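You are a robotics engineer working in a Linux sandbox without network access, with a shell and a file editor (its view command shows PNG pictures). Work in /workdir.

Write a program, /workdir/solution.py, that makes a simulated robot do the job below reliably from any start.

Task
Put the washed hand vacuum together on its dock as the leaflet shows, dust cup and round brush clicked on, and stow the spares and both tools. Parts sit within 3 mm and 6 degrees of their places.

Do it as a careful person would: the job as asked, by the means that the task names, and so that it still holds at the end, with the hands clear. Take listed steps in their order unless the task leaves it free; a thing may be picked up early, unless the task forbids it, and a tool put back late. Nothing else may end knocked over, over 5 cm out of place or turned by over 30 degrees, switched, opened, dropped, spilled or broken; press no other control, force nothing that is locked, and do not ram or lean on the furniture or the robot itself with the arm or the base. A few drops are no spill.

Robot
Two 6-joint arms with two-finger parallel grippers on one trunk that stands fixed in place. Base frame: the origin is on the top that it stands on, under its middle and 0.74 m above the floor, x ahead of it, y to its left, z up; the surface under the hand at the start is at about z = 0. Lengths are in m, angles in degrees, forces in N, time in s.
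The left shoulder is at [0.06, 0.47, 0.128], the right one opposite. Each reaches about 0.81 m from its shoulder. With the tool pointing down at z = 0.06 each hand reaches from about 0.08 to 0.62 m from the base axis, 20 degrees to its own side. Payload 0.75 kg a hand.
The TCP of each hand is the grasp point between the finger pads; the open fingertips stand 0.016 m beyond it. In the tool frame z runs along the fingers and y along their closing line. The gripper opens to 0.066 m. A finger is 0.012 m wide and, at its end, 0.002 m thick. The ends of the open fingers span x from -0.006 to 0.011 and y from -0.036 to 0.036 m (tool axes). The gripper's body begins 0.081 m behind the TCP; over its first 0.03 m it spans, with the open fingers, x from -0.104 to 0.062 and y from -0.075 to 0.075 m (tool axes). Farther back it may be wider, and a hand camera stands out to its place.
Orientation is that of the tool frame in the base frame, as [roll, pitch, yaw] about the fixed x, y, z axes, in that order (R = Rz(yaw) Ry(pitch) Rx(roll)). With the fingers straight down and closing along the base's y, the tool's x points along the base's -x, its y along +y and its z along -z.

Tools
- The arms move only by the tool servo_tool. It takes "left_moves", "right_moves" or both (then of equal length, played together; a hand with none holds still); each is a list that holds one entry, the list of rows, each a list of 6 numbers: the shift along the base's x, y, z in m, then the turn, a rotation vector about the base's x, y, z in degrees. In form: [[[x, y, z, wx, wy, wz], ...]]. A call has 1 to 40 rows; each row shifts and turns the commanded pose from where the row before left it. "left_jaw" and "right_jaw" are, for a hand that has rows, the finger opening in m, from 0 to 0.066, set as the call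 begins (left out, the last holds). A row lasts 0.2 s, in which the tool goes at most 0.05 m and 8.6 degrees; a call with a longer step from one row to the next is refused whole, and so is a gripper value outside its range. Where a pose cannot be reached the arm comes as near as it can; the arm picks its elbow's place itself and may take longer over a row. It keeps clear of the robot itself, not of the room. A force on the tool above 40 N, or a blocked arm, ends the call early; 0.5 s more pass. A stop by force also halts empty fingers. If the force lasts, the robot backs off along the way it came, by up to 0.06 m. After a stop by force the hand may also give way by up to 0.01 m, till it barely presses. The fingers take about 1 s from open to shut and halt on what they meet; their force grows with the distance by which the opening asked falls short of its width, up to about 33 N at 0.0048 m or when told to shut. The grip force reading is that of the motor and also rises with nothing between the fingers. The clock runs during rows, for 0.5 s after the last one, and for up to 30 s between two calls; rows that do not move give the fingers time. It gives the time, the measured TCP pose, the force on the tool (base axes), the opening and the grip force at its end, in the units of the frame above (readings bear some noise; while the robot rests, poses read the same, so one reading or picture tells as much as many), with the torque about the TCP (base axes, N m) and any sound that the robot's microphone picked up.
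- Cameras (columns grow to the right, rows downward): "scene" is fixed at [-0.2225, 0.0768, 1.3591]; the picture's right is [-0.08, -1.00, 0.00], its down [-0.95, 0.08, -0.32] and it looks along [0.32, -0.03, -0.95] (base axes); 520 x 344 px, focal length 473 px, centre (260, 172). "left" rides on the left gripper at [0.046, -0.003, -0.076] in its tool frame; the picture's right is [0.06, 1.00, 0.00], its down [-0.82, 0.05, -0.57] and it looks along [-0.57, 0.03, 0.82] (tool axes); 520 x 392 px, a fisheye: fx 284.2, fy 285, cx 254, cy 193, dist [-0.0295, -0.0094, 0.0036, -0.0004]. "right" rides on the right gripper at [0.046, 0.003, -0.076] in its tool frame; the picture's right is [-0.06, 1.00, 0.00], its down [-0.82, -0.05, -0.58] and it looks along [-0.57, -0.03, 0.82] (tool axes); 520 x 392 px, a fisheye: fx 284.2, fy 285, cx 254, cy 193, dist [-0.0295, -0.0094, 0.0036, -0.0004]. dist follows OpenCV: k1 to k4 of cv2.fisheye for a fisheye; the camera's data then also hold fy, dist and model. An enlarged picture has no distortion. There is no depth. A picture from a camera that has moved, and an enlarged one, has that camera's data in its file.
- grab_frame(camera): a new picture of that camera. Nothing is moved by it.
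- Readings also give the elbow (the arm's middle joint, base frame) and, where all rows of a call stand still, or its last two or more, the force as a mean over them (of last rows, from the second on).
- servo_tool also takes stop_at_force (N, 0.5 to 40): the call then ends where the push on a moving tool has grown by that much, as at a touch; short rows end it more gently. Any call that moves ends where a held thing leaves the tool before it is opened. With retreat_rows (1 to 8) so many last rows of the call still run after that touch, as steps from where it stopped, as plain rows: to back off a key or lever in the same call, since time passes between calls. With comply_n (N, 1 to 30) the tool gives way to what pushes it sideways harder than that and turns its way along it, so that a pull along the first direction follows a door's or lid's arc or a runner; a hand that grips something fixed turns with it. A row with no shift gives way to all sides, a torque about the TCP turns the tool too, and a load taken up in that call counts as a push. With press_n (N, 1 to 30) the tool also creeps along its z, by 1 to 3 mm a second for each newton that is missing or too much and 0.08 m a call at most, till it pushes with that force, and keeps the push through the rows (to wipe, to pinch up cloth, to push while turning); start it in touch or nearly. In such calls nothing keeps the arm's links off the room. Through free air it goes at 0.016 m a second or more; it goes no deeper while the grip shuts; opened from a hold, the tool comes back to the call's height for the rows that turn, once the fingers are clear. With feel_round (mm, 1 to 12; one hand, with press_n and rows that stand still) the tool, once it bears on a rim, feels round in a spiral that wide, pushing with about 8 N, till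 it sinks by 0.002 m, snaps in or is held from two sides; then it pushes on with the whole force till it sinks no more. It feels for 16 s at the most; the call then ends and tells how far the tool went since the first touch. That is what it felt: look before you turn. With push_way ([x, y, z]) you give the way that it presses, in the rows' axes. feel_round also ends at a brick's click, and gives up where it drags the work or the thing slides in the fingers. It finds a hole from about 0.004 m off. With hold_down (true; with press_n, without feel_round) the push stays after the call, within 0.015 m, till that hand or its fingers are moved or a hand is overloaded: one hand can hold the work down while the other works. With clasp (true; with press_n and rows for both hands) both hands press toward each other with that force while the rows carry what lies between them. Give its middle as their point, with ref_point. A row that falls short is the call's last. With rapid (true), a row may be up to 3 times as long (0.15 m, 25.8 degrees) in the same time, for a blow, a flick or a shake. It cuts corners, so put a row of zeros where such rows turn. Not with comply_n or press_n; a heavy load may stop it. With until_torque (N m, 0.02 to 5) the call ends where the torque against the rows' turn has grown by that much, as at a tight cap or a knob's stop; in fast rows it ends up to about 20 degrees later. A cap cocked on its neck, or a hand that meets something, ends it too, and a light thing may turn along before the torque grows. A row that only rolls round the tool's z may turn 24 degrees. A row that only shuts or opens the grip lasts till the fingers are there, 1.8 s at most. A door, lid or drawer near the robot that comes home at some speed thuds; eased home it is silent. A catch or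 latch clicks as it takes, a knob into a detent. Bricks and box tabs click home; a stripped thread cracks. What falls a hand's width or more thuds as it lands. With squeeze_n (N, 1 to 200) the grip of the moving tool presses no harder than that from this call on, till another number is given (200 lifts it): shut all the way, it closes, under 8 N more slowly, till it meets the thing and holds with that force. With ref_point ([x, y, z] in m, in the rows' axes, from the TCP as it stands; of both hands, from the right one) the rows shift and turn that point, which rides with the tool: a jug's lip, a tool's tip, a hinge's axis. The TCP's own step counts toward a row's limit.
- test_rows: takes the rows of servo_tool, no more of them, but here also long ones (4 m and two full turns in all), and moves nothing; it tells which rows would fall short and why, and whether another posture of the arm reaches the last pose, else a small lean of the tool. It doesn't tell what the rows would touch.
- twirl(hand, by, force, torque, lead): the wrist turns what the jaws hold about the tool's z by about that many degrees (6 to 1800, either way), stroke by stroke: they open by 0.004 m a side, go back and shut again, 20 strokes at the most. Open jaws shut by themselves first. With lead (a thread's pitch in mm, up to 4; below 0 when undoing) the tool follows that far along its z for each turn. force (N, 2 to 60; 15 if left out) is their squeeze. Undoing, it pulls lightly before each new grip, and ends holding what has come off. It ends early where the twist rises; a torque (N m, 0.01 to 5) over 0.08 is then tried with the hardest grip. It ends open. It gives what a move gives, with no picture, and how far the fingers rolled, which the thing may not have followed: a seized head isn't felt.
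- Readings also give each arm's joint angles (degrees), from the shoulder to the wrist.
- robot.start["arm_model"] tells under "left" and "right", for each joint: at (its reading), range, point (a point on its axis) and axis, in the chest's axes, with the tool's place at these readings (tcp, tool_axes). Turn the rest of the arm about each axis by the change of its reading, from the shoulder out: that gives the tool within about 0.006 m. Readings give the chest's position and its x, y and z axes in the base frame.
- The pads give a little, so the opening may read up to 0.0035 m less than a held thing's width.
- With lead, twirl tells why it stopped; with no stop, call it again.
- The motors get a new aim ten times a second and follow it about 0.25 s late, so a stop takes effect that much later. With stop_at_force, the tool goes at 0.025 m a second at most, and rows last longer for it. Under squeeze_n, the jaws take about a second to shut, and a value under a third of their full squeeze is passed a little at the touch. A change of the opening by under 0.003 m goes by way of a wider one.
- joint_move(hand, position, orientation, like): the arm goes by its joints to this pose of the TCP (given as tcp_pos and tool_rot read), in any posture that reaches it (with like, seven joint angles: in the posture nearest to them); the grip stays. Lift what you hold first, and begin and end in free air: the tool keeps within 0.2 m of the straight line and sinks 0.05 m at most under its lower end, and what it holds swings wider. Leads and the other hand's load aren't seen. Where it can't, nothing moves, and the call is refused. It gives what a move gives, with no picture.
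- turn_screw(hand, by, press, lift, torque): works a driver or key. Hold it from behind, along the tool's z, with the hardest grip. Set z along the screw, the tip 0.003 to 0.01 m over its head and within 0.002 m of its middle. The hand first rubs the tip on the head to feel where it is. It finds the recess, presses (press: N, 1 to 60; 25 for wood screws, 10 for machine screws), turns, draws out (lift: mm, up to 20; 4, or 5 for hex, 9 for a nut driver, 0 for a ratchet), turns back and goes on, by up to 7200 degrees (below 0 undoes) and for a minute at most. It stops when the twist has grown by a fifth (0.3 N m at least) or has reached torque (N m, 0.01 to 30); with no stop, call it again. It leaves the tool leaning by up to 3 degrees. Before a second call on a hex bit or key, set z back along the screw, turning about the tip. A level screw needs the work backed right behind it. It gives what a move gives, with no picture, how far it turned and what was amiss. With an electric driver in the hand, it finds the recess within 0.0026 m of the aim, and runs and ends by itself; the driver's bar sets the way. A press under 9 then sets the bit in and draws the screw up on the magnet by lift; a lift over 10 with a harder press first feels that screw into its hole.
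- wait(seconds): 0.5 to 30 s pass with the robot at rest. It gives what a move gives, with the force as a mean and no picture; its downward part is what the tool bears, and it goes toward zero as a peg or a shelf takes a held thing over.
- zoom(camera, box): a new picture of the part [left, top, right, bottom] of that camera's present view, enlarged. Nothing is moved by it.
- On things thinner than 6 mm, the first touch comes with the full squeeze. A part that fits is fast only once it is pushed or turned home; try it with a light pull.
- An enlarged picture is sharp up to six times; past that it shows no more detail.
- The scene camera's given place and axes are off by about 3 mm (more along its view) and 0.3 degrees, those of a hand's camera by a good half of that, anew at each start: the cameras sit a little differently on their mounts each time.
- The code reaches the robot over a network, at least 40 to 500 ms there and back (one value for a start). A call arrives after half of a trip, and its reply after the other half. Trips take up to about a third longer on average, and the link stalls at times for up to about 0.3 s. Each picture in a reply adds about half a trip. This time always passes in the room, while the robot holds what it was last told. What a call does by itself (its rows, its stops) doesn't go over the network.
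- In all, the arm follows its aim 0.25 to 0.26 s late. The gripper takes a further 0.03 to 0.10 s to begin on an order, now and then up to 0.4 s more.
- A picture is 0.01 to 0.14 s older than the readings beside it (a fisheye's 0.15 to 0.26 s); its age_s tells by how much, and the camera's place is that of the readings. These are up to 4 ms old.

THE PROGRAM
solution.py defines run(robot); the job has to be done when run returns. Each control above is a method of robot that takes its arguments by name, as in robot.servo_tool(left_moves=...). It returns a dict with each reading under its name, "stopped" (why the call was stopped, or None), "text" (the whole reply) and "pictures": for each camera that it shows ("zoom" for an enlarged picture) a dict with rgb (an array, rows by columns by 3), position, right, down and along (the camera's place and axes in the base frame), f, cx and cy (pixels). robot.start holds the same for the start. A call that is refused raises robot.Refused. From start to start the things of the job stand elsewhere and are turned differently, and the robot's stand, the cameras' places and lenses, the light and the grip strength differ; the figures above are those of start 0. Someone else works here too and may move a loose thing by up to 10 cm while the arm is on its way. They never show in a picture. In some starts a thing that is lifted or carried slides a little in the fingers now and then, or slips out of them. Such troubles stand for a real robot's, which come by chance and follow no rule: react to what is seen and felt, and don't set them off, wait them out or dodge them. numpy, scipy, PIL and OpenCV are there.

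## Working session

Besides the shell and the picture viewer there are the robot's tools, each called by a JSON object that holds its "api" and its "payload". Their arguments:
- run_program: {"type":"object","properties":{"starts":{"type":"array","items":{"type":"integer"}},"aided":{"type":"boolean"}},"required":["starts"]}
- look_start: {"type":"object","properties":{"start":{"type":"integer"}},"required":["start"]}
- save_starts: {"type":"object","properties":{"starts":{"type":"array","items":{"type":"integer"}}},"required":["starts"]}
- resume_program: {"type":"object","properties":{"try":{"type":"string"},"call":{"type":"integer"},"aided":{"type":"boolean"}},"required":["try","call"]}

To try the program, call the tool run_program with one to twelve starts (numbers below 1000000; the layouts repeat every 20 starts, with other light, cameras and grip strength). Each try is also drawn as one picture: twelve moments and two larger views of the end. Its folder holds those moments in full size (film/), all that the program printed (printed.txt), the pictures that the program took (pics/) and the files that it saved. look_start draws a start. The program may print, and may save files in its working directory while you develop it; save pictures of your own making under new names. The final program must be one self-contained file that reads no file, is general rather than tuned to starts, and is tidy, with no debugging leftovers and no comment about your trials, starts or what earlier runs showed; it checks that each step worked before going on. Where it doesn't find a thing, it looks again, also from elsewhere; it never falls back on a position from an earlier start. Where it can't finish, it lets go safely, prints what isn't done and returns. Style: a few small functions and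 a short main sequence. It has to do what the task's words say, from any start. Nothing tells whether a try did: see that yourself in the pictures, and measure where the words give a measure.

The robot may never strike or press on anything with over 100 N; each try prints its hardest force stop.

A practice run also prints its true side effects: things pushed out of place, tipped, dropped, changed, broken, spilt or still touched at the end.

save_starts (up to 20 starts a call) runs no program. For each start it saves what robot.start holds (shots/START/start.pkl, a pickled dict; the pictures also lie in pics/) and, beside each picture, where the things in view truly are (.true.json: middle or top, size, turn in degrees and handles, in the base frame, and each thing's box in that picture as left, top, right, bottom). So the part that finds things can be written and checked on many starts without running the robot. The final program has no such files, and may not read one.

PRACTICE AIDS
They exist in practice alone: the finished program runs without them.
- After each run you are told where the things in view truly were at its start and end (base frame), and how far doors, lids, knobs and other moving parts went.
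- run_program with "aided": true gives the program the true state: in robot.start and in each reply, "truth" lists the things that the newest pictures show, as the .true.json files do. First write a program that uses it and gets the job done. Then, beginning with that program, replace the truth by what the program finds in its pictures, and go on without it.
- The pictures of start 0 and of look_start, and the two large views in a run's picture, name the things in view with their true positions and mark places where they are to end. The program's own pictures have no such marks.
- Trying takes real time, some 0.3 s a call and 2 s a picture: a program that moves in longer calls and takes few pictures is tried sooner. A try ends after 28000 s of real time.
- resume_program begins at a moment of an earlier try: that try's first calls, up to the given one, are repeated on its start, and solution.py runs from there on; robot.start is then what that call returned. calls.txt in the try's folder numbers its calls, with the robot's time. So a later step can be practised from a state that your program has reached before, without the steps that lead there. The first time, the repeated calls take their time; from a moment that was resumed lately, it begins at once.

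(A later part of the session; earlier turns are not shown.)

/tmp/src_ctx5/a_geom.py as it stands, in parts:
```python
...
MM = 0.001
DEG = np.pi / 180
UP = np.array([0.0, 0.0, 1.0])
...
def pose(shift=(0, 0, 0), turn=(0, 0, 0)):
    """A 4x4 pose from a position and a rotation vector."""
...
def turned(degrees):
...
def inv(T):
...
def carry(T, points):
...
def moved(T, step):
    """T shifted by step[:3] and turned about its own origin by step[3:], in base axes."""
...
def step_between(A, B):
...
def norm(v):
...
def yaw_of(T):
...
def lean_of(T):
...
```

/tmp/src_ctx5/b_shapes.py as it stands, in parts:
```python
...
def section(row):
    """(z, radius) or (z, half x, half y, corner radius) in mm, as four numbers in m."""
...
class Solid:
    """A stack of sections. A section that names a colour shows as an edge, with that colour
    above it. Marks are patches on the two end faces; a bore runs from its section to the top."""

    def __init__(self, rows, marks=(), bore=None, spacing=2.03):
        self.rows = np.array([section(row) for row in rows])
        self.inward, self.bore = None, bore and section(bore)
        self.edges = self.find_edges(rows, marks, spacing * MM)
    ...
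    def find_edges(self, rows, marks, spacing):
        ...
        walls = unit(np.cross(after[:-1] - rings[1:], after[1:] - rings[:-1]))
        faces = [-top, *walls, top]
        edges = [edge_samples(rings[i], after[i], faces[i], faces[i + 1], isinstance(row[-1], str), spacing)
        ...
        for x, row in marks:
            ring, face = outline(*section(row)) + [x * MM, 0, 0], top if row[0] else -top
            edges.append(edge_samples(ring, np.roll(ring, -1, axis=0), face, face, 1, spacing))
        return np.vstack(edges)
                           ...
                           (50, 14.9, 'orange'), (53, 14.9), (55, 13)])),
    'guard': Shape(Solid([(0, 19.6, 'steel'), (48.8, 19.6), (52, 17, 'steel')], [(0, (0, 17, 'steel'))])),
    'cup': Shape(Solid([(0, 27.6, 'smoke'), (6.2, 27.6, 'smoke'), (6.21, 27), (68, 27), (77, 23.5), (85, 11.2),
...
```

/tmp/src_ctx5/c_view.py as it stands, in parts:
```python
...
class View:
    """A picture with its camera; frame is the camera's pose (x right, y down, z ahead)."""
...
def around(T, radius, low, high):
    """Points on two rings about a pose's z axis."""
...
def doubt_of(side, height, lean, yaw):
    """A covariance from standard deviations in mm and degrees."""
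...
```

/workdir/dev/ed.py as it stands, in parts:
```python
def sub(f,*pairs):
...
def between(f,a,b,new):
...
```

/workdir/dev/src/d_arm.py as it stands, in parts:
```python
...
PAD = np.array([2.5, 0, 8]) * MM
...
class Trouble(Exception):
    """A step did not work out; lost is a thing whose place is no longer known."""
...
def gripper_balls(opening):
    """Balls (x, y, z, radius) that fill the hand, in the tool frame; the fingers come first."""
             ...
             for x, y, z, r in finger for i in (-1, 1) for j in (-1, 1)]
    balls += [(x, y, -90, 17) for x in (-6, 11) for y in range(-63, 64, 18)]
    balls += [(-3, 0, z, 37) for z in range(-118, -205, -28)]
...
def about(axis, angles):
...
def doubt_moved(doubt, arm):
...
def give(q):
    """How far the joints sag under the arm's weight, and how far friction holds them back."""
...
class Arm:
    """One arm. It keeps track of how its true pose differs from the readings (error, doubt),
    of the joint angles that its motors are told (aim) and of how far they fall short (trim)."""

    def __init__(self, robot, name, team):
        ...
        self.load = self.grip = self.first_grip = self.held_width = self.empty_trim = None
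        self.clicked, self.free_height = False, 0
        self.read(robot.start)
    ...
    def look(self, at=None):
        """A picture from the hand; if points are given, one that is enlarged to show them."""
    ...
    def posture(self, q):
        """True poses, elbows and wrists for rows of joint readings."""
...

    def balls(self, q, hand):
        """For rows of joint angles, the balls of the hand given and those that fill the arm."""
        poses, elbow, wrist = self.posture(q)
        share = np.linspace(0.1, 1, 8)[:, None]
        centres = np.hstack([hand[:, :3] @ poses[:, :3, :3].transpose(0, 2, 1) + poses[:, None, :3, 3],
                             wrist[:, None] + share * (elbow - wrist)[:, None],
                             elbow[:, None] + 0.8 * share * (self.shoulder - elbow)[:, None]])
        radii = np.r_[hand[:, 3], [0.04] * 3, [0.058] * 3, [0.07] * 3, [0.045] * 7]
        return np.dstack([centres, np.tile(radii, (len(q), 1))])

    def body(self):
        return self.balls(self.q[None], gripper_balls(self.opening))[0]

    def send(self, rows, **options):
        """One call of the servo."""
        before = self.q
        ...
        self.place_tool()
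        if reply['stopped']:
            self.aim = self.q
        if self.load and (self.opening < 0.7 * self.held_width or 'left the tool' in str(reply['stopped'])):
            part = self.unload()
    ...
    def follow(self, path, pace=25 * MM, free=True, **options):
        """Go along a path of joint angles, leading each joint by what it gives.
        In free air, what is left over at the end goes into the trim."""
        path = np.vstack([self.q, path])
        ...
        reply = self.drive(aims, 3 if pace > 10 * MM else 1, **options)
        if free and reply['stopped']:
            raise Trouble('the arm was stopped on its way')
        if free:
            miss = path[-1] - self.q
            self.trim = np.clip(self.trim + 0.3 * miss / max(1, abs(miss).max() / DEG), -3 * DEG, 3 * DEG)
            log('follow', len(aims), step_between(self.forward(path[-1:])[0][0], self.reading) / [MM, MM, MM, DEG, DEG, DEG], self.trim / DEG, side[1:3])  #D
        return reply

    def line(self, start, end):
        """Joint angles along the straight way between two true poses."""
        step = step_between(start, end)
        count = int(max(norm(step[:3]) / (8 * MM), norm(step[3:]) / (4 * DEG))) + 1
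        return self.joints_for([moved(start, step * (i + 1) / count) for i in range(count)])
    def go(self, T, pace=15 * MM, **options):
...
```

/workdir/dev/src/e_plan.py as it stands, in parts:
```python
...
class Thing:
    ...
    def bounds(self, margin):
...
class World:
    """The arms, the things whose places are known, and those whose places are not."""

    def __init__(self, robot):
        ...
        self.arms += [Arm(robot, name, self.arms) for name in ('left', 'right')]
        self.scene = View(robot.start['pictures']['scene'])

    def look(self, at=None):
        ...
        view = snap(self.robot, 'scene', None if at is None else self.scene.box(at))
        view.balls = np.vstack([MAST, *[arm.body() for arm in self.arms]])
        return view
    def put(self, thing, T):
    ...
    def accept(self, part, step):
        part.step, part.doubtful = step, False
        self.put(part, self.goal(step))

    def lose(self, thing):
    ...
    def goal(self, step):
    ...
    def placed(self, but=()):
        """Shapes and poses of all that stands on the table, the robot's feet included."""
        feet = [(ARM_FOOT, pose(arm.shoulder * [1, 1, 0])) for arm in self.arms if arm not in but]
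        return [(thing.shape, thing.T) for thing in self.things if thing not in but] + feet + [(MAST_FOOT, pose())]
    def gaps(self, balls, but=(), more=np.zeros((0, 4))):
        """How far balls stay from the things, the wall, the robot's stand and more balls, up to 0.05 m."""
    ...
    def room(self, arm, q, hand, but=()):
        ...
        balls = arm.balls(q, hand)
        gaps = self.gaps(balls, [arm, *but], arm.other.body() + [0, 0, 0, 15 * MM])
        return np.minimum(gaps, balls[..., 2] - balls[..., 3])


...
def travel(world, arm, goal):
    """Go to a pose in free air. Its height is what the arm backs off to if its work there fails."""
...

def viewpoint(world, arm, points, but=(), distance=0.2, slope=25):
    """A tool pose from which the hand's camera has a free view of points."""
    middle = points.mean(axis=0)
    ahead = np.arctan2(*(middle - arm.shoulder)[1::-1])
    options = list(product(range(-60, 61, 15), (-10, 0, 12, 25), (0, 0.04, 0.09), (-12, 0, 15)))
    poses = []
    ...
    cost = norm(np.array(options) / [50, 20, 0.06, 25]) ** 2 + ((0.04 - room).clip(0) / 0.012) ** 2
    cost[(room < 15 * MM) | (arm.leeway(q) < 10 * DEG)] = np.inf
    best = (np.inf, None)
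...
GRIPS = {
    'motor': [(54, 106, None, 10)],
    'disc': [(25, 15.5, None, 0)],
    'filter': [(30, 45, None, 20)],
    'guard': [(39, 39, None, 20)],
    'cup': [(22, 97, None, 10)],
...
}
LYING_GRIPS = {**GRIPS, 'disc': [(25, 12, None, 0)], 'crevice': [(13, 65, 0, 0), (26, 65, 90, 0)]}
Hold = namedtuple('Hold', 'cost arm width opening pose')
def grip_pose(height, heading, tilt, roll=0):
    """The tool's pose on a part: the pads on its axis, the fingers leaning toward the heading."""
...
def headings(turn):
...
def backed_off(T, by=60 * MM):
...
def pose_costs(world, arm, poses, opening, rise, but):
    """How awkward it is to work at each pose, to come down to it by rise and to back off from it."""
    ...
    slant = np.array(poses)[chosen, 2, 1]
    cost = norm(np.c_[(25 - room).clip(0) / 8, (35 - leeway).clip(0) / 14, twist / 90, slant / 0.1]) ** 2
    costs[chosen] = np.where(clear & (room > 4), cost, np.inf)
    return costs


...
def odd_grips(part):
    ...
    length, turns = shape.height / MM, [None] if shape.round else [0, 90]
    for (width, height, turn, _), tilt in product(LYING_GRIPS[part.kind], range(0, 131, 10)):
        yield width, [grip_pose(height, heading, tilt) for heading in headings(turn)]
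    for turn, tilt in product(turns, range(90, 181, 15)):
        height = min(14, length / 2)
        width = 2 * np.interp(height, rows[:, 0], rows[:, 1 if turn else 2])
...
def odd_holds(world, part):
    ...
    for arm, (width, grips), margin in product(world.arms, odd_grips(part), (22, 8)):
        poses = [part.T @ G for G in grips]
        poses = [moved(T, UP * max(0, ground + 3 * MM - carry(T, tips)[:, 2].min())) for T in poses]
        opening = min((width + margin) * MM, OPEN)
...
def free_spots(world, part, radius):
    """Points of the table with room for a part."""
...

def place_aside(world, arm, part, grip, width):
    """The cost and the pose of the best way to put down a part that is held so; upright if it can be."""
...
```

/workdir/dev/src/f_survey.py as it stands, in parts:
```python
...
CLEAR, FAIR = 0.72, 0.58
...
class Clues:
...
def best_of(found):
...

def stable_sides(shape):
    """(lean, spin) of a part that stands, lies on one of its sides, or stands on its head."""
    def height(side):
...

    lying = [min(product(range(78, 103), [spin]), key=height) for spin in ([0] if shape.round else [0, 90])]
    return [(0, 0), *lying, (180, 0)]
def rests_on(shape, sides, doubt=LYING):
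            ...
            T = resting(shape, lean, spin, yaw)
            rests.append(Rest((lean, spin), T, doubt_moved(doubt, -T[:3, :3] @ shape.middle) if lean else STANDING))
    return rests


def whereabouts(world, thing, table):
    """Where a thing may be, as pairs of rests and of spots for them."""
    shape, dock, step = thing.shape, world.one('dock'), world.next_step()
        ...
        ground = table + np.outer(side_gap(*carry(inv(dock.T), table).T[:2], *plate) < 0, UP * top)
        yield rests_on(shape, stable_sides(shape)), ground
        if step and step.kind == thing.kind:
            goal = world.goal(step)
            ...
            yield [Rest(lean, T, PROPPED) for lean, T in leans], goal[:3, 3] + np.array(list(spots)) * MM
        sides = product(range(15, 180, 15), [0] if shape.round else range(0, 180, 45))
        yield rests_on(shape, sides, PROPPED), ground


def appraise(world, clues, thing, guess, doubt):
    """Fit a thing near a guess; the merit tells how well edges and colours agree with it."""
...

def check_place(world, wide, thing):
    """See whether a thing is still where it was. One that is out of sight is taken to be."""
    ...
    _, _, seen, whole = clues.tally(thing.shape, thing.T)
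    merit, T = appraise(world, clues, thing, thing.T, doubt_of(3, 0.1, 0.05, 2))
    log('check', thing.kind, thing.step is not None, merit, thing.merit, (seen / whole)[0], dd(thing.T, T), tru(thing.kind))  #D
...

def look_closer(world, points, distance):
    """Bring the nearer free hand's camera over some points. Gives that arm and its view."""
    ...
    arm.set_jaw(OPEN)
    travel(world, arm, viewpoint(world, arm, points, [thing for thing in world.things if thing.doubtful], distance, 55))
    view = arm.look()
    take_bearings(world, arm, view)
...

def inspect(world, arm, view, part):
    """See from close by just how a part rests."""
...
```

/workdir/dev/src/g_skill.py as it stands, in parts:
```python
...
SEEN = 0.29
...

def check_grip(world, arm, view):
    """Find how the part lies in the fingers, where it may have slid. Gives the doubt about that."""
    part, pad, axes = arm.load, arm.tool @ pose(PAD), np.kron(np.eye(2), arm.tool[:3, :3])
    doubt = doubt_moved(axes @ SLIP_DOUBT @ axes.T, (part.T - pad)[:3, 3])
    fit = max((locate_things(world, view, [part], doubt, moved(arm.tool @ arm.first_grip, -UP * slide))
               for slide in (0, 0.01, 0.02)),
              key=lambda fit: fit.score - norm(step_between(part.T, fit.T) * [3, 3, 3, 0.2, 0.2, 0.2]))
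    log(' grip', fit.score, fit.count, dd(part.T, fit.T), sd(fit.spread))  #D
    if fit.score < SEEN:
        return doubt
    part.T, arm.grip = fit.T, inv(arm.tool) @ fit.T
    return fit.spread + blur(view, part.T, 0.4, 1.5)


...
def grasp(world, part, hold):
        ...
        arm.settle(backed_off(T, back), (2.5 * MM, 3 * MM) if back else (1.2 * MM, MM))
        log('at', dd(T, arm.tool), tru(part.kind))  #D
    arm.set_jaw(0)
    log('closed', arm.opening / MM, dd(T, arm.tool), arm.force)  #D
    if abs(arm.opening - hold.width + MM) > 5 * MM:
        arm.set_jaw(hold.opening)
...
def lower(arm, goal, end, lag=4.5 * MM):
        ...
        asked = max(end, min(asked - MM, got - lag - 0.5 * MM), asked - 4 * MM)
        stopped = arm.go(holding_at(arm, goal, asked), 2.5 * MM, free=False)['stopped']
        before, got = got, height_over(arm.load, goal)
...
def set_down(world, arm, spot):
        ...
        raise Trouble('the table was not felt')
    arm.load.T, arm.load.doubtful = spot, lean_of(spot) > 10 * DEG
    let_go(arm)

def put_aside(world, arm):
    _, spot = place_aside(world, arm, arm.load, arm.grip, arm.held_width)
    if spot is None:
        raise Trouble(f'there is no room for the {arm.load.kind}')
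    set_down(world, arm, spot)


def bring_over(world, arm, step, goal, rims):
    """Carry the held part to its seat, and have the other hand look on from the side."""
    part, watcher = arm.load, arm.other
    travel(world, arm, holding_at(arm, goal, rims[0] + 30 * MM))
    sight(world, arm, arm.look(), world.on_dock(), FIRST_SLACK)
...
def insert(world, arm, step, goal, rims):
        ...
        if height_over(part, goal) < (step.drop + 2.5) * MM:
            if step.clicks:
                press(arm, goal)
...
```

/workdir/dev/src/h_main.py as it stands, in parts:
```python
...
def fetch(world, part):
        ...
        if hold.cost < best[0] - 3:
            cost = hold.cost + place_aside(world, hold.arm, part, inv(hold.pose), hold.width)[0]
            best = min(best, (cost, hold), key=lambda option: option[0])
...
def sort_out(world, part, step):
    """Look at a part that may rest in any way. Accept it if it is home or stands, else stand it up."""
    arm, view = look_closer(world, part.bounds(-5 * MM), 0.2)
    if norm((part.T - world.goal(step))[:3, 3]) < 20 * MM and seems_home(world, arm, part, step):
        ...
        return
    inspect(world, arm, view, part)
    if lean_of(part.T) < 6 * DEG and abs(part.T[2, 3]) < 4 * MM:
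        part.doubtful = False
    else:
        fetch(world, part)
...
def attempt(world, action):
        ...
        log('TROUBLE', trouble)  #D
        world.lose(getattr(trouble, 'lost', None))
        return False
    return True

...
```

```bash
cd /workdir/dev; python3 - <<'E'
from ed import *
# shapes
sub('src/b_shapes.py',
'''    above it. Marks are patches on the two end faces; a bore runs from its section to the top."""

    def __init__(self, rows, marks=(), bore=None, spacing=2.03):
        self.rows = np.array([section(row) for row in rows])
''','''    above it. Marks are patches on the two end faces; a bore runs from its section to the top;
    a shell shows no underside."""

    def __init__(self, rows, marks=(), bore=None, shell=False, spacing=2.03):
        self.rows, self.shell = np.array([section(row) for row in rows]), shell
''',
"faces = [-top, *walls, top]","faces = [-top * (not self.shell), *walls, top]",
"top if row[0] else -top\n","top if row[0] else faces[0]\n",
"[(0, (0, 17, 'steel'))])),","[(0, (0, 19, 'wood'))], shell=True)),")
# arms
sub('src/d_arm.py',
"for y in range(-63, 64, 18)]","for y in np.linspace(-65, 65, 8)]",
'''    of the joint angles that its motors are told (aim) and of how far they fall short (trim)."""''',
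'''    of the joint angles that its motors are told (aim) and of how far they fall short (trim).
    It is adrift while the aim is only roughly known, as after a move that was cut short."""''',
"self.clicked, self.free_height = False, 0","self.clicked, self.adrift, self.free_height = False, False, 0",
"""        if reply['stopped']:
            self.aim = self.q
        if self.load""","""        reply['short'] = bool(reply['stopped']) or 'out of reach' in reply['text']
        if reply['short']:
            self.aim, self.adrift = self.q - give(self.q)[0] + self.trim, True
        if self.load""",
"""            if reply['stopped']:
                break""","""            if reply['short']:
                break""",
"        In free air, what is left over at the end goes into the trim.",
"        In free air, what is left over at the end sets the trim or the aim right.")
between('src/d_arm.py',"        if free and reply['stopped']:","            log('follow'","""        miss = path[-1] - self.q
        if free and reply['short'] and abs(miss).max() > DEG:
            raise Trouble('the arm fell short of its goal')
        if free and not reply['short']:
            if self.adrift or abs(miss).max() > 2 * DEG:
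                self.aim, self.adrift = self.aim - miss, False
            else:
                self.trim = np.clip(self.trim + 0.3 * miss / max(1, abs(miss).max() / DEG), -3 * DEG, 3 * DEG)
""")
between('src/d_arm.py',"    def balls(self, q, hand):","    def send(",'''    def balls(self, q, hand):
        """For rows of joint angles, the balls of the hand given and those that fill the forearm."""
        poses, elbow, wrist = self.posture(q)
        centres = np.hstack([hand[:, :3] @ poses[:, :3, :3].transpose(0, 2, 1) + poses[:, None, :3, 3],
                             wrist[:, None] + np.linspace(0.1, 1, 8)[:, None] * (elbow - wrist)[:, None]])
        radii = np.r_[hand[:, 3], [0.04] * 3, [0.058] * 3, [0.07] * 2]
        return np.dstack([centres, np.tile(radii, (len(q), 1))])

    def body(self):
        """Balls that fill the whole arm as it stands."""
        upper = about('ZY', self.q[:2] - [0, 11.3 * DEG])[:, 2] * np.linspace(0.02, 0.3, 15)[:, None]
        return np.vstack([self.balls(self.q[None], gripper_balls(self.opening))[0],
                          np.c_[self.shoulder + upper, [0.05] * 3 + [0.037] * 9 + [0.052] * 3]])

''')
# planning
sub('src/e_plan.py',
'''    """The arms, the things whose places are known, and those whose places are not."""
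''','''    """The arms, the things whose places are known, those whose places are not, and the tool poses
    at which the present step has had a setback."""
''',
"        self.scene = View(robot.start['pictures']['scene'])\n","        self.scene, self.tried = View(robot.start['pictures']['scene']), []\n",
"        part.step, part.doubtful = step, False\n","        part.step, part.doubtful, self.tried = step, False, []\n",
" for arm in self.arms if arm not in but]"," for arm in self.arms]",
"""        gaps = self.gaps(balls, [arm, *but], arm.other.body() + [0, 0, 0, 15 * MM])
        return np.minimum(gaps, balls[..., 2] - balls[..., 3])
""",'''        keep_out = np.vstack([arm.other.body() + [0, 0, 0, 15 * MM], [*arm.shoulder[:2], 0.04, 0.11]])
        return np.minimum(self.gaps(balls, but, keep_out), balls[..., 2] - balls[..., 3])

    def staleness(self, poses):
        """A cost for tool poses that are like those that have been tried in vain."""
        rows = [(np.reshape(some, (-1, 4, 4)) * [1, 1, 1, 10]).reshape(-1, 16) for some in (poses, self.tried)]
        return 4 * np.exp(-2 * cdist(*rows) ** 2).sum(axis=1)
''',
'''def viewpoint(world, arm, points, but=(), distance=0.2, slope=25):''','''def viewpoint(world, arm, points, but=(), distance=0.2, slope=25, side=0):''',
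"    ahead = np.arctan2(*(middle - arm.shoulder)[1::-1])\n","    ahead = np.arctan2(*(middle - arm.shoulder)[1::-1]) + side * DEG\n",
"    cost[(room < 15 * MM)","    cost += world.staleness(poses)\n    cost[(room < 15 * MM)",
"LYING_GRIPS = {**GRIPS, 'disc': [(25, 12, None, 0)], 'crevice': [(13, 65, 0, 0), (26, 65, 90, 0)]}",
"""LYING_GRIPS = {**GRIPS, 'motor': [(45, 58, None, 0)], 'disc': [(25, 12, None, 0)],
               'crevice': [(13, 65, 0, 0), (26, 65, 90, 0), (31, 20, None, 0)]}""",
"""    cost = norm(np.c_[(25 - room).clip(0) / 8, (35 - leeway).clip(0) / 14, twist / 90, slant / 0.1]) ** 2
    costs[chosen] = np.where(clear & (room > 4), cost, np.inf)
    return costs
""","""    cost = norm(np.c_[(25 - room).clip(0) / 8, (14 - room).clip(0) / 1.4, (35 - leeway).clip(0) / 14,
                      twist / 90, slant / 0.1]) ** 2
    costs[chosen] = np.where(clear & (room > 4), cost, np.inf)
    return costs + world.staleness(poses)
""",
"""        poses = [part.T @ G for G in grips]
""","""        poses = [part.T @ G for G in grips]
""",
"tilt in product(LYING_GRIPS[part.kind], range(0, 131, 10)):\n        yield width, [grip_pose(height, heading, tilt) for heading in headings(turn)]\n",
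"tilt in product(LYING_GRIPS[part.kind], range(0, 131, 10)):\n        if tilt > 45 or length - height < 60:\n            yield width, [grip_pose(height, heading, tilt) for heading in headings(turn)]\n")
between('src/e_plan.py',"def place_aside(",None,'''def righting_costs(world, part, poses):
    """For poses of a lying part, how awkward it is to take it so that it can be stood up."""
    return np.min([pose_costs(world, arm, np.array(poses) @ grip_pose(height, heading, 60), (width + 22) * MM,
                              40 * MM, [part])
                   for arm in world.arms for width, height, turn, _ in LYING_GRIPS[part.kind]
                   for heading in headings(turn)], axis=0)


def places_aside(world, arm, part, grip, width):
    """Costs and poses of the ways to put down a part that is held so; upright if it can be."""
    shape = part.shape
    for extra, sides in ((0, [(0, 0)]), (30, stable_sides(shape, 90)[1:-1]), (60, [(180, 0)])):
        rests = [rest.T @ turned(spin) for rest in rests_on(shape, sides)[::2]
                 for spin in headings(None if shape.round else 0)]
        rests = [T for T in rests if (T @ inv(grip))[2, 2] < -0.3 and abs((T @ inv(grip))[2, 1]) < 0.26]
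        spots = free_spots(world, part, shape.reach if extra else shape.radius)
        poses = np.array([moved(T, spot) for T in rests[::len(rests) // 30 + 1] for spot in spots])
        costs = pose_costs(world, arm, [T @ inv(grip) for T in poses], width + 18 * MM, 35 * MM, [part])
        costs += [extra + norm(T[:2, 3] - [0.25, 0]) / 0.1 for T in poses]
        if np.isfinite(costs).any():
            best = np.argsort(costs)[:min(300, np.isfinite(costs).sum())]
            return costs[best], poses[best]
    return [np.inf], []
''')
# survey
sub('src/f_survey.py',
'''def stable_sides(shape):
    """(lean, spin) of a part that stands, lies on one of its sides, or stands on its head."""''',
'''def spins(shape, step):
    return [0] if shape.round else range(0, 180, step)


def stable_sides(shape, step):
    """(lean, spin) of a part that stands, lies on one of its sides, or stands on its head."""''',
"for spin in ([0] if shape.round else [0, 90])]","for spin in spins(shape, step)]",
"""            rests.append(Rest((lean, spin), T, doubt_moved(doubt, -T[:3, :3] @ shape.middle) if lean else STANDING))
""","""            roll = np.r_[0, 0, 0, T[:3, 2] * 8 * DEG * (not shape.round)]
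            tipped = doubt_moved(doubt, -T[:3, :3] @ shape.middle) + np.outer(roll, roll)
            rests.append(Rest((lean, spin), T, tipped if lean else STANDING))
""",
'''    """Where a thing may be, as pairs of rests and of spots for them."""''','''    """Where a thing may be, as pairs of rests and of spots for them; the likelier ones first."""''',
"        yield rests_on(shape, stable_sides(shape)), ground\n","",
"""        sides = product(range(15, 180, 15), [0] if shape.round else range(0, 180, 45))
        yield rests_on(shape, sides, PROPPED), ground
""","""        yield rests_on(shape, stable_sides(shape, 30)), ground
        if not found_well():
            by_something = world.gaps(np.c_[table + 0.02 * UP, np.full(len(table), shape.reach)], [thing]) < 5 * MM
            yield rests_on(shape, product(range(15, 180, 15), spins(shape, 45)), PROPPED), ground[by_something]
""",
"def whereabouts(world, thing, table):","def whereabouts(world, thing, table, found_well):",
"merit, T = appraise(world, clues, thing, thing.T,","merit, T = appraise(world, [clues], thing, thing.T,",
"def look_closer(world, points, distance):","def look_closer(world, points, distance, side=0):",
"""    travel(world, arm, viewpoint(world, arm, points, [thing for thing in world.things if thing.doubtful], distance, 55))
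""","""    unsure = [thing for thing in world.things if thing.doubtful]
    travel(world, arm, viewpoint(world, arm, points, unsure, distance, 55, side))
""")
between('src/f_survey.py',"def appraise(","def check_place(",'''def appraise(world, pictures, thing, T, doubt):
    """Fit a thing near pose T, in one picture after another. The merit tells how well edges and
    colours agree with it; a fallen part has less where it would run into something."""
    shape, merits, counts = thing.shape, [], []
    for clues in pictures:
        fit = locate(clues.view, [(shape, np.eye(4))], T, doubt, world.placed([thing]), 2, (7, 4, 2, 1.2, 0.8))
        T, doubt = fit.T, fit.spread + doubt_of(3, 1.5, 0.7, 1)
        match = clues.match(shape, T)[0][0]
        merits.append(fit.score + 0.4 * (max(match, 0) if thing.step else match))
        counts.append(fit.count + 1)
    log('  appraise', thing.kind, np.array(merits), counts, match, carry(T, shape.middle) / MM, lean_of(T) / DEG, np.arctan2(T[1, 2], T[0, 2]) / DEG)  #D
    if any(norm(carry(T, shape.middle) - place) < 0.025 for place in thing.not_at):
        return Found(0, T)
    sunk = -world.gaps(np.c_[carry(T, shape.skin[:150, :3]), np.zeros(150)], [thing]).min() * (lean_of(T) > 45 * DEG)
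    return Found(np.average(merits, weights=counts) - 15 * max(0, sunk - 6 * MM), T)


def identify(world, pictures, thing, rests, spots):
    """The best of the poses that the first of some enlarged pictures suggests for a thing."""
    numbers, spots = pictures[0].rank(thing.shape, rests, spots)
    found, sides = [], []
    while len(numbers) and len(found) < 26:
        rest = rests[numbers[0]]
        if sides.count(rest.side) < (4 if best_of(found).merit > 1 or len(rests) == 1 else 12):
            sides.append(rest.side)
            found.append(appraise(world, pictures, thing, moved(rest.T, spots[0]), rest.doubt))
        other = (numbers != numbers[0]) | (norm(spots - spots[0]) > 0.02 + 0.1 * thing.shape.reach)
        numbers, spots = numbers[other], spots[other]
    return best_of(found)


def search(world, look, wide, thing, rests, spots, earlier):
    """Enlarge the places where a wide picture suggests a thing, and give the best find."""
    shape, found = thing.shape, []
    numbers, places = wide.rank(shape, rests, spots)
    while len(places) and len(found) < 4 and best_of(found).merit < CLEAR + 0.1:
        middle = places[0] + carry(rests[numbers[0]].T, shape.middle)
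        radius = min(0.6 * shape.reach, 0.06) + 0.015
        view = look(around(pose(middle), shape.reach + radius, -shape.reach, shape.reach))
        found.append(identify(world, [Clues(world, view, wide, [thing]), *earlier], thing, rests,
                              spots[norm(spots - places[0]) < radius + 0.015]))
        log(' place', thing.kind, len(rests), places[0] / MM, found[-1].merit)  #D
        elsewhere = norm(places - places[0]) > radius
        numbers, places = numbers[elsewhere], places[elsewhere]
    return best_of(found)


def find(world, look, view, thing, enough, earlier=()):
    """Look for a thing in a view, and note its place if it shows well enough. Tells whether it did.
    With earlier pictures of it, only its surroundings are searched."""
    wide, found = Clues(world, view, but=[thing]), []
    table = wide.table[norm((wide.table - thing.middle)[:, :2]) < 0.08] if earlier else wide.table
    for rests, spots in whereabouts(world, thing, table, lambda: best_of(found).merit > CLEAR + 0.15 * len(earlier)):
        found.append(search(world, look, wide, thing, rests, spots, earlier))
    merit, T = best_of(found)
    log('FIND', thing.kind, view.tag, [round(float(f.merit), 2) for f in found], *([carry(T, thing.shape.middle) / MM, lean_of(T) / DEG, yaw_of(T) / DEG] if merit else []), tru(thing.kind))  #D
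    if merit > enough:
        world.put(thing, T)
    return merit > enough


''')
between('src/f_survey.py',"def inspect(",None,'''def inspect(world, part):
    """See from close by, and from two sides, just how a part rests."""
    earlier = []
    for side in (40, -40, 0):
        arm, view = look_closer(world, part.bounds(-5 * MM), 0.2, side)
        if earlier and find(world, arm.look, view, part, FAIR, earlier):
            part.not_at = []
            return
        earlier = [Clues(world, arm.look(part.bounds(0.03)), Clues(world, view, but=[part]), [part])]
    part.not_at.append(part.middle)
    raise Trouble(f'the {part.kind} is not where it seemed to be', part)
''')
between('src/g_skill.py','def check_grip(',"    log(' grip'",'''def check_grip(world, arm, view):
    """Find how the part lies in the fingers, where it may have slid or swung. Gives the doubt about that."""
    def merit(fit):
        return fit.score - norm(step_between(part.T, fit.T) * [3, 3, 3, 0.2, 0.2, 0.2])

    part, pad, axes = arm.load, arm.tool @ pose(PAD), np.kron(np.eye(2), arm.tool[:3, :3])
    doubt = doubt_moved(axes @ SLIP_DOUBT @ axes.T, (part.T - pad)[:3, 3])
    slid = [moved(arm.tool @ arm.first_grip, -UP * slide) for slide in (0, 0.01, 0.02)]
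    fit = max((locate_things(world, view, [part], doubt, T) for T in [part.T, *slid]), key=merit)
    if fit.score < SEEN + 0.06:
        swung = [pad @ pose(turn=[0, swing * DEG, 0]) @ inv(pad) @ part.T for swing in (-30, -15, 15, 30)]
        fit = max(fit, *(locate_things(world, view, [part], doubt, T) for T in swung), key=merit)
''')
sub('src/g_skill.py',
"""        log('at', dd(T, arm.tool), tru(part.kind))  #D
""","""        log('at', dd(T, arm.tool), tru(part.kind))  #D
        if norm((backed_off(T, back) - arm.tool)[:3, 3]) > 8 * MM:
            raise Trouble(f'the hand does not get to the {part.kind}')
""",
"stopped = arm.go(holding_at(arm, goal, asked), 2.5 * MM, free=False)['stopped']","stopped = arm.go(holding_at(arm, goal, asked), 2.5 * MM, free=False)['short']",
"spot, lean_of(spot) > 10 * DEG","spot, arm.load.doubtful or lean_of(spot) > 10 * DEG")
between('src/g_skill.py','def put_aside(','def bring_over(','''def put_aside(world, arm):
    """Stand the held part in the open, or else lay it down so that it can be stood up next."""
    costs, spots = places_aside(world, arm, arm.load, arm.grip, arm.held_width)
    if not len(spots):
        raise Trouble(f'there is no room for the {arm.load.kind}')
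    if lean_of(spots[0]) > 10 * DEG:
        costs += righting_costs(world, arm.load, spots).clip(None, 30)
    set_down(world, arm, spots[costs.argmin()])


''')
sub('src/h_main.py',
"place_aside(world, hold.arm, part, inv(hold.pose), hold.width)[0]","places_aside(world, hold.arm, part, inv(hold.pose), hold.width)[0][0]")
between('src/h_main.py',"    arm, view = look_closer(world, part.bounds","        if step.clicks:",
"""    at_seat = norm((part.T - world.goal(step))[:3, 3]) < 20 * MM
    if at_seat and seems_home(world, look_closer(world, part.bounds(-5 * MM), 0.2)[0], part, step):
""")
sub('src/h_main.py',"    inspect(world, arm, view, part)\n","    inspect(world, part)\n",
"        part.doubtful = False\n","        part.T, part.doubtful = pose(part.T[:3, 3] * [1, 1, 0], UP * yaw_of(part.T)), False\n",
"        world.lose(getattr(trouble, 'lost', None))\n","        world.lose(getattr(trouble, 'lost', None))\n        world.tried += [arm.tool for arm in world.arms]\n")
E
cat smoke.py | head -50; cat t_plan.py
```

```text
"""Kinematic stand-in: runs /workdir/solution.py (dev build) with locate stubbed."""
import sys,os,pickle,json,numpy as np
os.makedirs('/tmp/smoke',exist_ok=True); os.chdir('/tmp/smoke')
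import lib
class R:
    class Refused(Exception): pass
    def __init__(s,st,G):
        s.G=G; s.start=pickle.load(open(f'/workdir/shots/{st}/start.pkl','rb')); s.start['truth']=lib.all_truth(st); s.s={k:v for k,v in s.start.items() if k!='pictures'}
        s.w=lib.World(s); s.C={a.name:a.forward(a.aim[None])[0][0] for a in s.w.arms}; s.R0={a.name:a.reading.copy() for a in s.w.arms}; s.R=dict(s.R0)
    def servo_tool(s,**k):
        import inspect; F={f.function:f.frame.f_locals for f in inspect.stack(0)}
        heard='snap' if 'lower' in F and 'insert' in F and F['insert']['step'].clicks and F['lower']['asked']<-0.003 else None
        for a in s.w.arms:
            for row in k.get(a.name+'_moves',[[]])[0]:
                assert lib.norm(np.array(row[:3]))<=0.05 and lib.norm(np.array(row[3:]))<=8.6
                s.C[a.name]=lib.moved(s.C[a.name],np.array(row)*[1,1,1,*[lib.DEG]*3]); s.s['t']+=0.2
            if 'lower' in F and F['lower']['asked']<-0.0045: continue
            q=a.solve(s.C[a.name][None])[0]; sag,band=lib.give(q); a.q=np.clip(a.q,q+sag-band-a.trim,q+sag+band-a.trim); T=s.R[a.name]=a.forward(a.q[None])[0][0]
            s.s[a.name+'_tcp_pos']=list(T[:3,3]); s.s[a.name+'_tool_rot']=list(lib.Rotation.from_matrix(T[:3,:3]).as_euler('xyz',degrees=True))
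            if a.name+'_jaw' in k: s.s[a.name+'_opening']=k[a.name+'_jaw'] or F['grasp']['hold'].width
        return dict(s.s,stopped=None,heard=heard)
    def wait(s,seconds): return dict(s.s,stopped=None)
    def grab_frame(s,camera):
        p=dict(s.start['pictures'][camera])
        if camera!='scene':
            M=s.R[camera]@lib.inv(s.R0[camera]); p['position']=lib.carry(M,np.array(p['position']))
            for k in('right','down','along'): p[k]=M[:3,:3]@p[k]
        return dict(pictures={camera:p},stopped=None)
    def zoom(s,camera,box): return dict(pictures={'zoom':s.grab_frame(camera)['pictures'][camera]},stopped=None)
for st in sys.argv[1:]:
    if os.path.exists('log.txt'): os.remove('log.txt')
    G={}; exec(compile(open('/workdir/solution.py').read(),'/workdir/solution.py','exec'),G)
    G['_locate']=lambda view,things,guess,doubt,others=(),*k,**kw: G['Fit'](guess,0.7,doubt/10,100)
    T=G['truth_things'](lib.all_truth(st))
    def find(w,look,view,t,e,near=None):
        x=[x for x in T if x.kind==t.kind]
        if x: T.remove(x[0]); w.put(t,x[0].T)
        elif t.T is not None: w.put(t,t.T)
    G['find']=find; G['check_place']=lambda *a:None
    G['run'](R(int(st),G))
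from lib import *; import time
for st in range(20):
    w=World(Fake(st)); w.things=truth_things(all_truth(st)); D=w.one('dock').T; o=[];t0=time.time()
    for kind,base,x,z,rim in STEPS:
        goal=D@pose([x*MM,0,z*MM]); c=[(best_move(w,p,goal,(rim-z+15)*MM),p) for p in w.things if p.kind==kind and not p.seated]
        if not c: o.append('?');continue
        m,p=min(c,key=lambda a:a[0].cost); p.T=goal;p.seated=True
        o.append(kind[:3]+(':--' if m.arm is None else ':%s%d/%d(%.0f,%.0f)'%(m.note[0][0],*m.note[1:])))
    print(st,' '.join(o),'%.0fs'%(time.time()-t0))
```

```bash
cd /workdir/dev; ls -la . src tests; wc -l src/*; cat build.py; cat smoke.py
```

```text
.:
total 112
drwxr-xr-x 4 agent agent 4096 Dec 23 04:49 .
drwxr-xr-x 7 agent agent 4096 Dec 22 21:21 ..
-rw-r--r-- 1 agent agent  880 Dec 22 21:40 an_cmd.py
-rw-r--r-- 1 agent agent 1507 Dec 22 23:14 an_err.py
-rw-r--r-- 1 agent agent 1281 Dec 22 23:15 an_err2.py
-rw-r--r-- 1 agent agent  865 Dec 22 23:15 an_err3.py
-rw-r--r-- 1 agent agent 2463 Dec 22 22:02 an_model.py
-rw-r--r-- 1 agent agent  465 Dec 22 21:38 build.py
-rw-r--r-- 1 agent agent 3941 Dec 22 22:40 calib.py
-rw-r--r-- 1 agent agent 1501 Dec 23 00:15 dbg_find.py
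-rw-r--r-- 1 agent agent  712 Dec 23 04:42 drops.py
-rw-r--r-- 1 agent agent  344 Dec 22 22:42 ed.py
-rw-r--r-- 1 agent agent 1323 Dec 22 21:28 kin0.py
-rw-r--r-- 1 agent agent 1573 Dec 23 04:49 knocks.py
-rwxr-xr-x 1 agent agent  385 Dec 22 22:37 lg
-rw-r--r-- 1 agent agent 2595 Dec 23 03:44 lib.py
-rw-r--r-- 1 agent agent  657 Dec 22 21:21 mont.py
-rw-r--r-- 1 agent agent 1895 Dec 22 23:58 mos.py
-rw-r--r-- 1 agent agent  658 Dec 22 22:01 show.py
-rw-r--r-- 1 agent agent  783 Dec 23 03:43 showbest.py
-rw-r--r-- 1 agent agent 2689 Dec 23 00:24 smoke.py
drwxr-xr-x 2 agent agent 4096 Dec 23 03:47 src
-rw-r--r-- 1 agent agent  529 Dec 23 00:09 stats.py
-rw-r--r-- 1 agent agent 1365 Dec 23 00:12 t_find.py
-rw-r--r-- 1 agent agent  581 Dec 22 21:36 t_plan.py
drwxr-xr-x 2 agent agent 4096 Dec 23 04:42 tests
-rw-r--r-- 1 agent agent 1663 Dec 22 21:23 util.py
-rw-r--r-- 1 agent agent 3129 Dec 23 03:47 z_dev.py

src:
total 108
drwxr-xr-x 2 agent agent  4096 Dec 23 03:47 .
drwxr-xr-x 4 agent agent  4096 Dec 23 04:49 ..
-rw-r--r-- 1 agent agent  1370 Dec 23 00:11 a_geom.py
-rw-r--r-- 1 agent agent  9774 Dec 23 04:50 b_shapes.py
-rw-r--r-- 1 agent agent  9199 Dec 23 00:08 c_view.py
-rw-r--r-- 1 agent agent 15054 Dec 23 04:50 d_arm.py
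-rw-r--r-- 1 agent agent 17430 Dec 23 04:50 e_plan.py
-rw-r--r-- 1 agent agent 16163 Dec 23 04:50 f_survey.py
-rw-r--r-- 1 agent agent 11127 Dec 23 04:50 g_skill.py
-rw-r--r-- 1 agent agent  5711 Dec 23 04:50 h_main.py

tests:
total 36
drwxr-xr-x 2 agent agent 4096 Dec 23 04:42 .
drwxr-xr-x 4 agent agent 4096 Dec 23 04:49 ..
-rw-r--r-- 1 agent agent 1874 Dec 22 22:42 aided.py
-rw-r--r-- 1 agent agent  753 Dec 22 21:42 arm.py
-rw-r--r-- 1 agent agent 1517 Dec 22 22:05 calib.py
-rw-r--r-- 1 agent agent 2335 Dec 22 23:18 collect.py
-rw-r--r-- 1 agent agent 1828 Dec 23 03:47 drops.py
-rw-r--r-- 1 agent agent 3156 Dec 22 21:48 first.py
-rw-r--r-- 1 agent agent 1228 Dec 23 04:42 keepout.py
   66 src/a_geom.py
  177 src/b_shapes.py
  183 src/c_view.py
  307 src/d_arm.py
  365 src/e_plan.py
  308 src/f_survey.py
  250 src/g_skill.py
  127 src/h_main.py
 1783 total
import sys,glob,re
src=''.join(open(f).read() for f in sorted(glob.glob('/workdir/dev/src/[a-y]_*.py')))
mode=sys.argv[1]
if mode=='final':
    src=''.join(l for l in src.splitlines(True) if not l.rstrip().endswith('#D'))
else:
    if mode!='dev': src+='\n'+open('/workdir/dev/tests/%s.py'%mode).read()
    src+=open('/workdir/dev/z_dev.py').read()
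compile(src,'solution.py','exec')
open('/workdir/solution.py','w').write(src); print(len(src.splitlines()),'lines')
"""Kinematic stand-in: runs /workdir/solution.py (dev build) with locate stubbed."""
import sys,os,pickle,json,numpy as np
os.makedirs('/tmp/smoke',exist_ok=True); os.chdir('/tmp/smoke')
import lib
class R:
    class Refused(Exception): pass
    def __init__(s,st,G):
        s.G=G; s.start=pickle.load(open(f'/workdir/shots/{st}/start.pkl','rb')); s.start['truth']=lib.all_truth(st); s.s={k:v for k,v in s.start.items() if k!='pictures'}
        s.w=lib.World(s); s.C={a.name:a.forward(a.aim[None])[0][0] for a in s.w.arms}; s.R0={a.name:a.reading.copy() for a in s.w.arms}; s.R=dict(s.R0)
    def servo_tool(s,**k):
        import inspect; F={f.function:f.frame.f_locals for f in inspect.stack(0)}
        heard='snap' if 'lower' in F and 'insert' in F and F['insert']['step'].clicks and F['lower']['asked']<-0.003 else None
        for a in s.w.arms:
            for row in k.get(a.name+'_moves',[[]])[0]:
                assert lib.norm(np.array(row[:3]))<=0.05 and lib.norm(np.array(row[3:]))<=8.6
                s.C[a.name]=lib.moved(s.C[a.name],np.array(row)*[1,1,1,*[lib.DEG]*3]); s.s['t']+=0.2
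            if 'lower' in F and F['lower']['asked']<-0.0045: continue
            q=a.solve(s.C[a.name][None])[0]; sag,band=lib.give(q); a.q=np.clip(a.q,q+sag-band-a.trim,q+sag+band-a.trim); T=s.R[a.name]=a.forward(a.q[None])[0][0]
            s.s[a.name+'_tcp_pos']=list(T[:3,3]); s.s[a.name+'_tool_rot']=list(lib.Rotation.from_matrix(T[:3,:3]).as_euler('xyz',degrees=True))
            if a.name+'_jaw' in k: s.s[a.name+'_opening']=k[a.name+'_jaw'] or F['grasp']['hold'].width
        return dict(s.s,stopped=None,heard=heard)
    def wait(s,seconds): return dict(s.s,stopped=None)
    def grab_frame(s,camera):
        p=dict(s.start['pictures'][camera])
        if camera!='scene':
            M=s.R[camera]@lib.inv(s.R0[camera]); p['position']=lib.carry(M,np.array(p['position']))
            for k in('right','down','along'): p[k]=M[:3,:3]@p[k]
        return dict(pictures={camera:p},stopped=None)
    def zoom(s,camera,box): return dict(pictures={'zoom':s.grab_frame(camera)['pictures'][camera]},stopped=None)
for st in sys.argv[1:]:
    if os.path.exists('log.txt'): os.remove('log.txt')
    G={}; exec(compile(open('/workdir/solution.py').read(),'/workdir/solution.py','exec'),G)
    G['_locate']=lambda view,things,guess,doubt,others=(),*k,**kw: G['Fit'](guess,0.7,doubt/10,100)
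    T=G['truth_things'](lib.all_truth(st))
    def find(w,look,view,t,e,near=None):
        x=[x for x in T if x.kind==t.kind]
        if x: T.remove(x[0]); w.put(t,x[0].T)
        elif t.T is not None: w.put(t,t.T)
    G['find']=find; G['check_place']=lambda *a:None
    G['run'](R(int(st),G))
```

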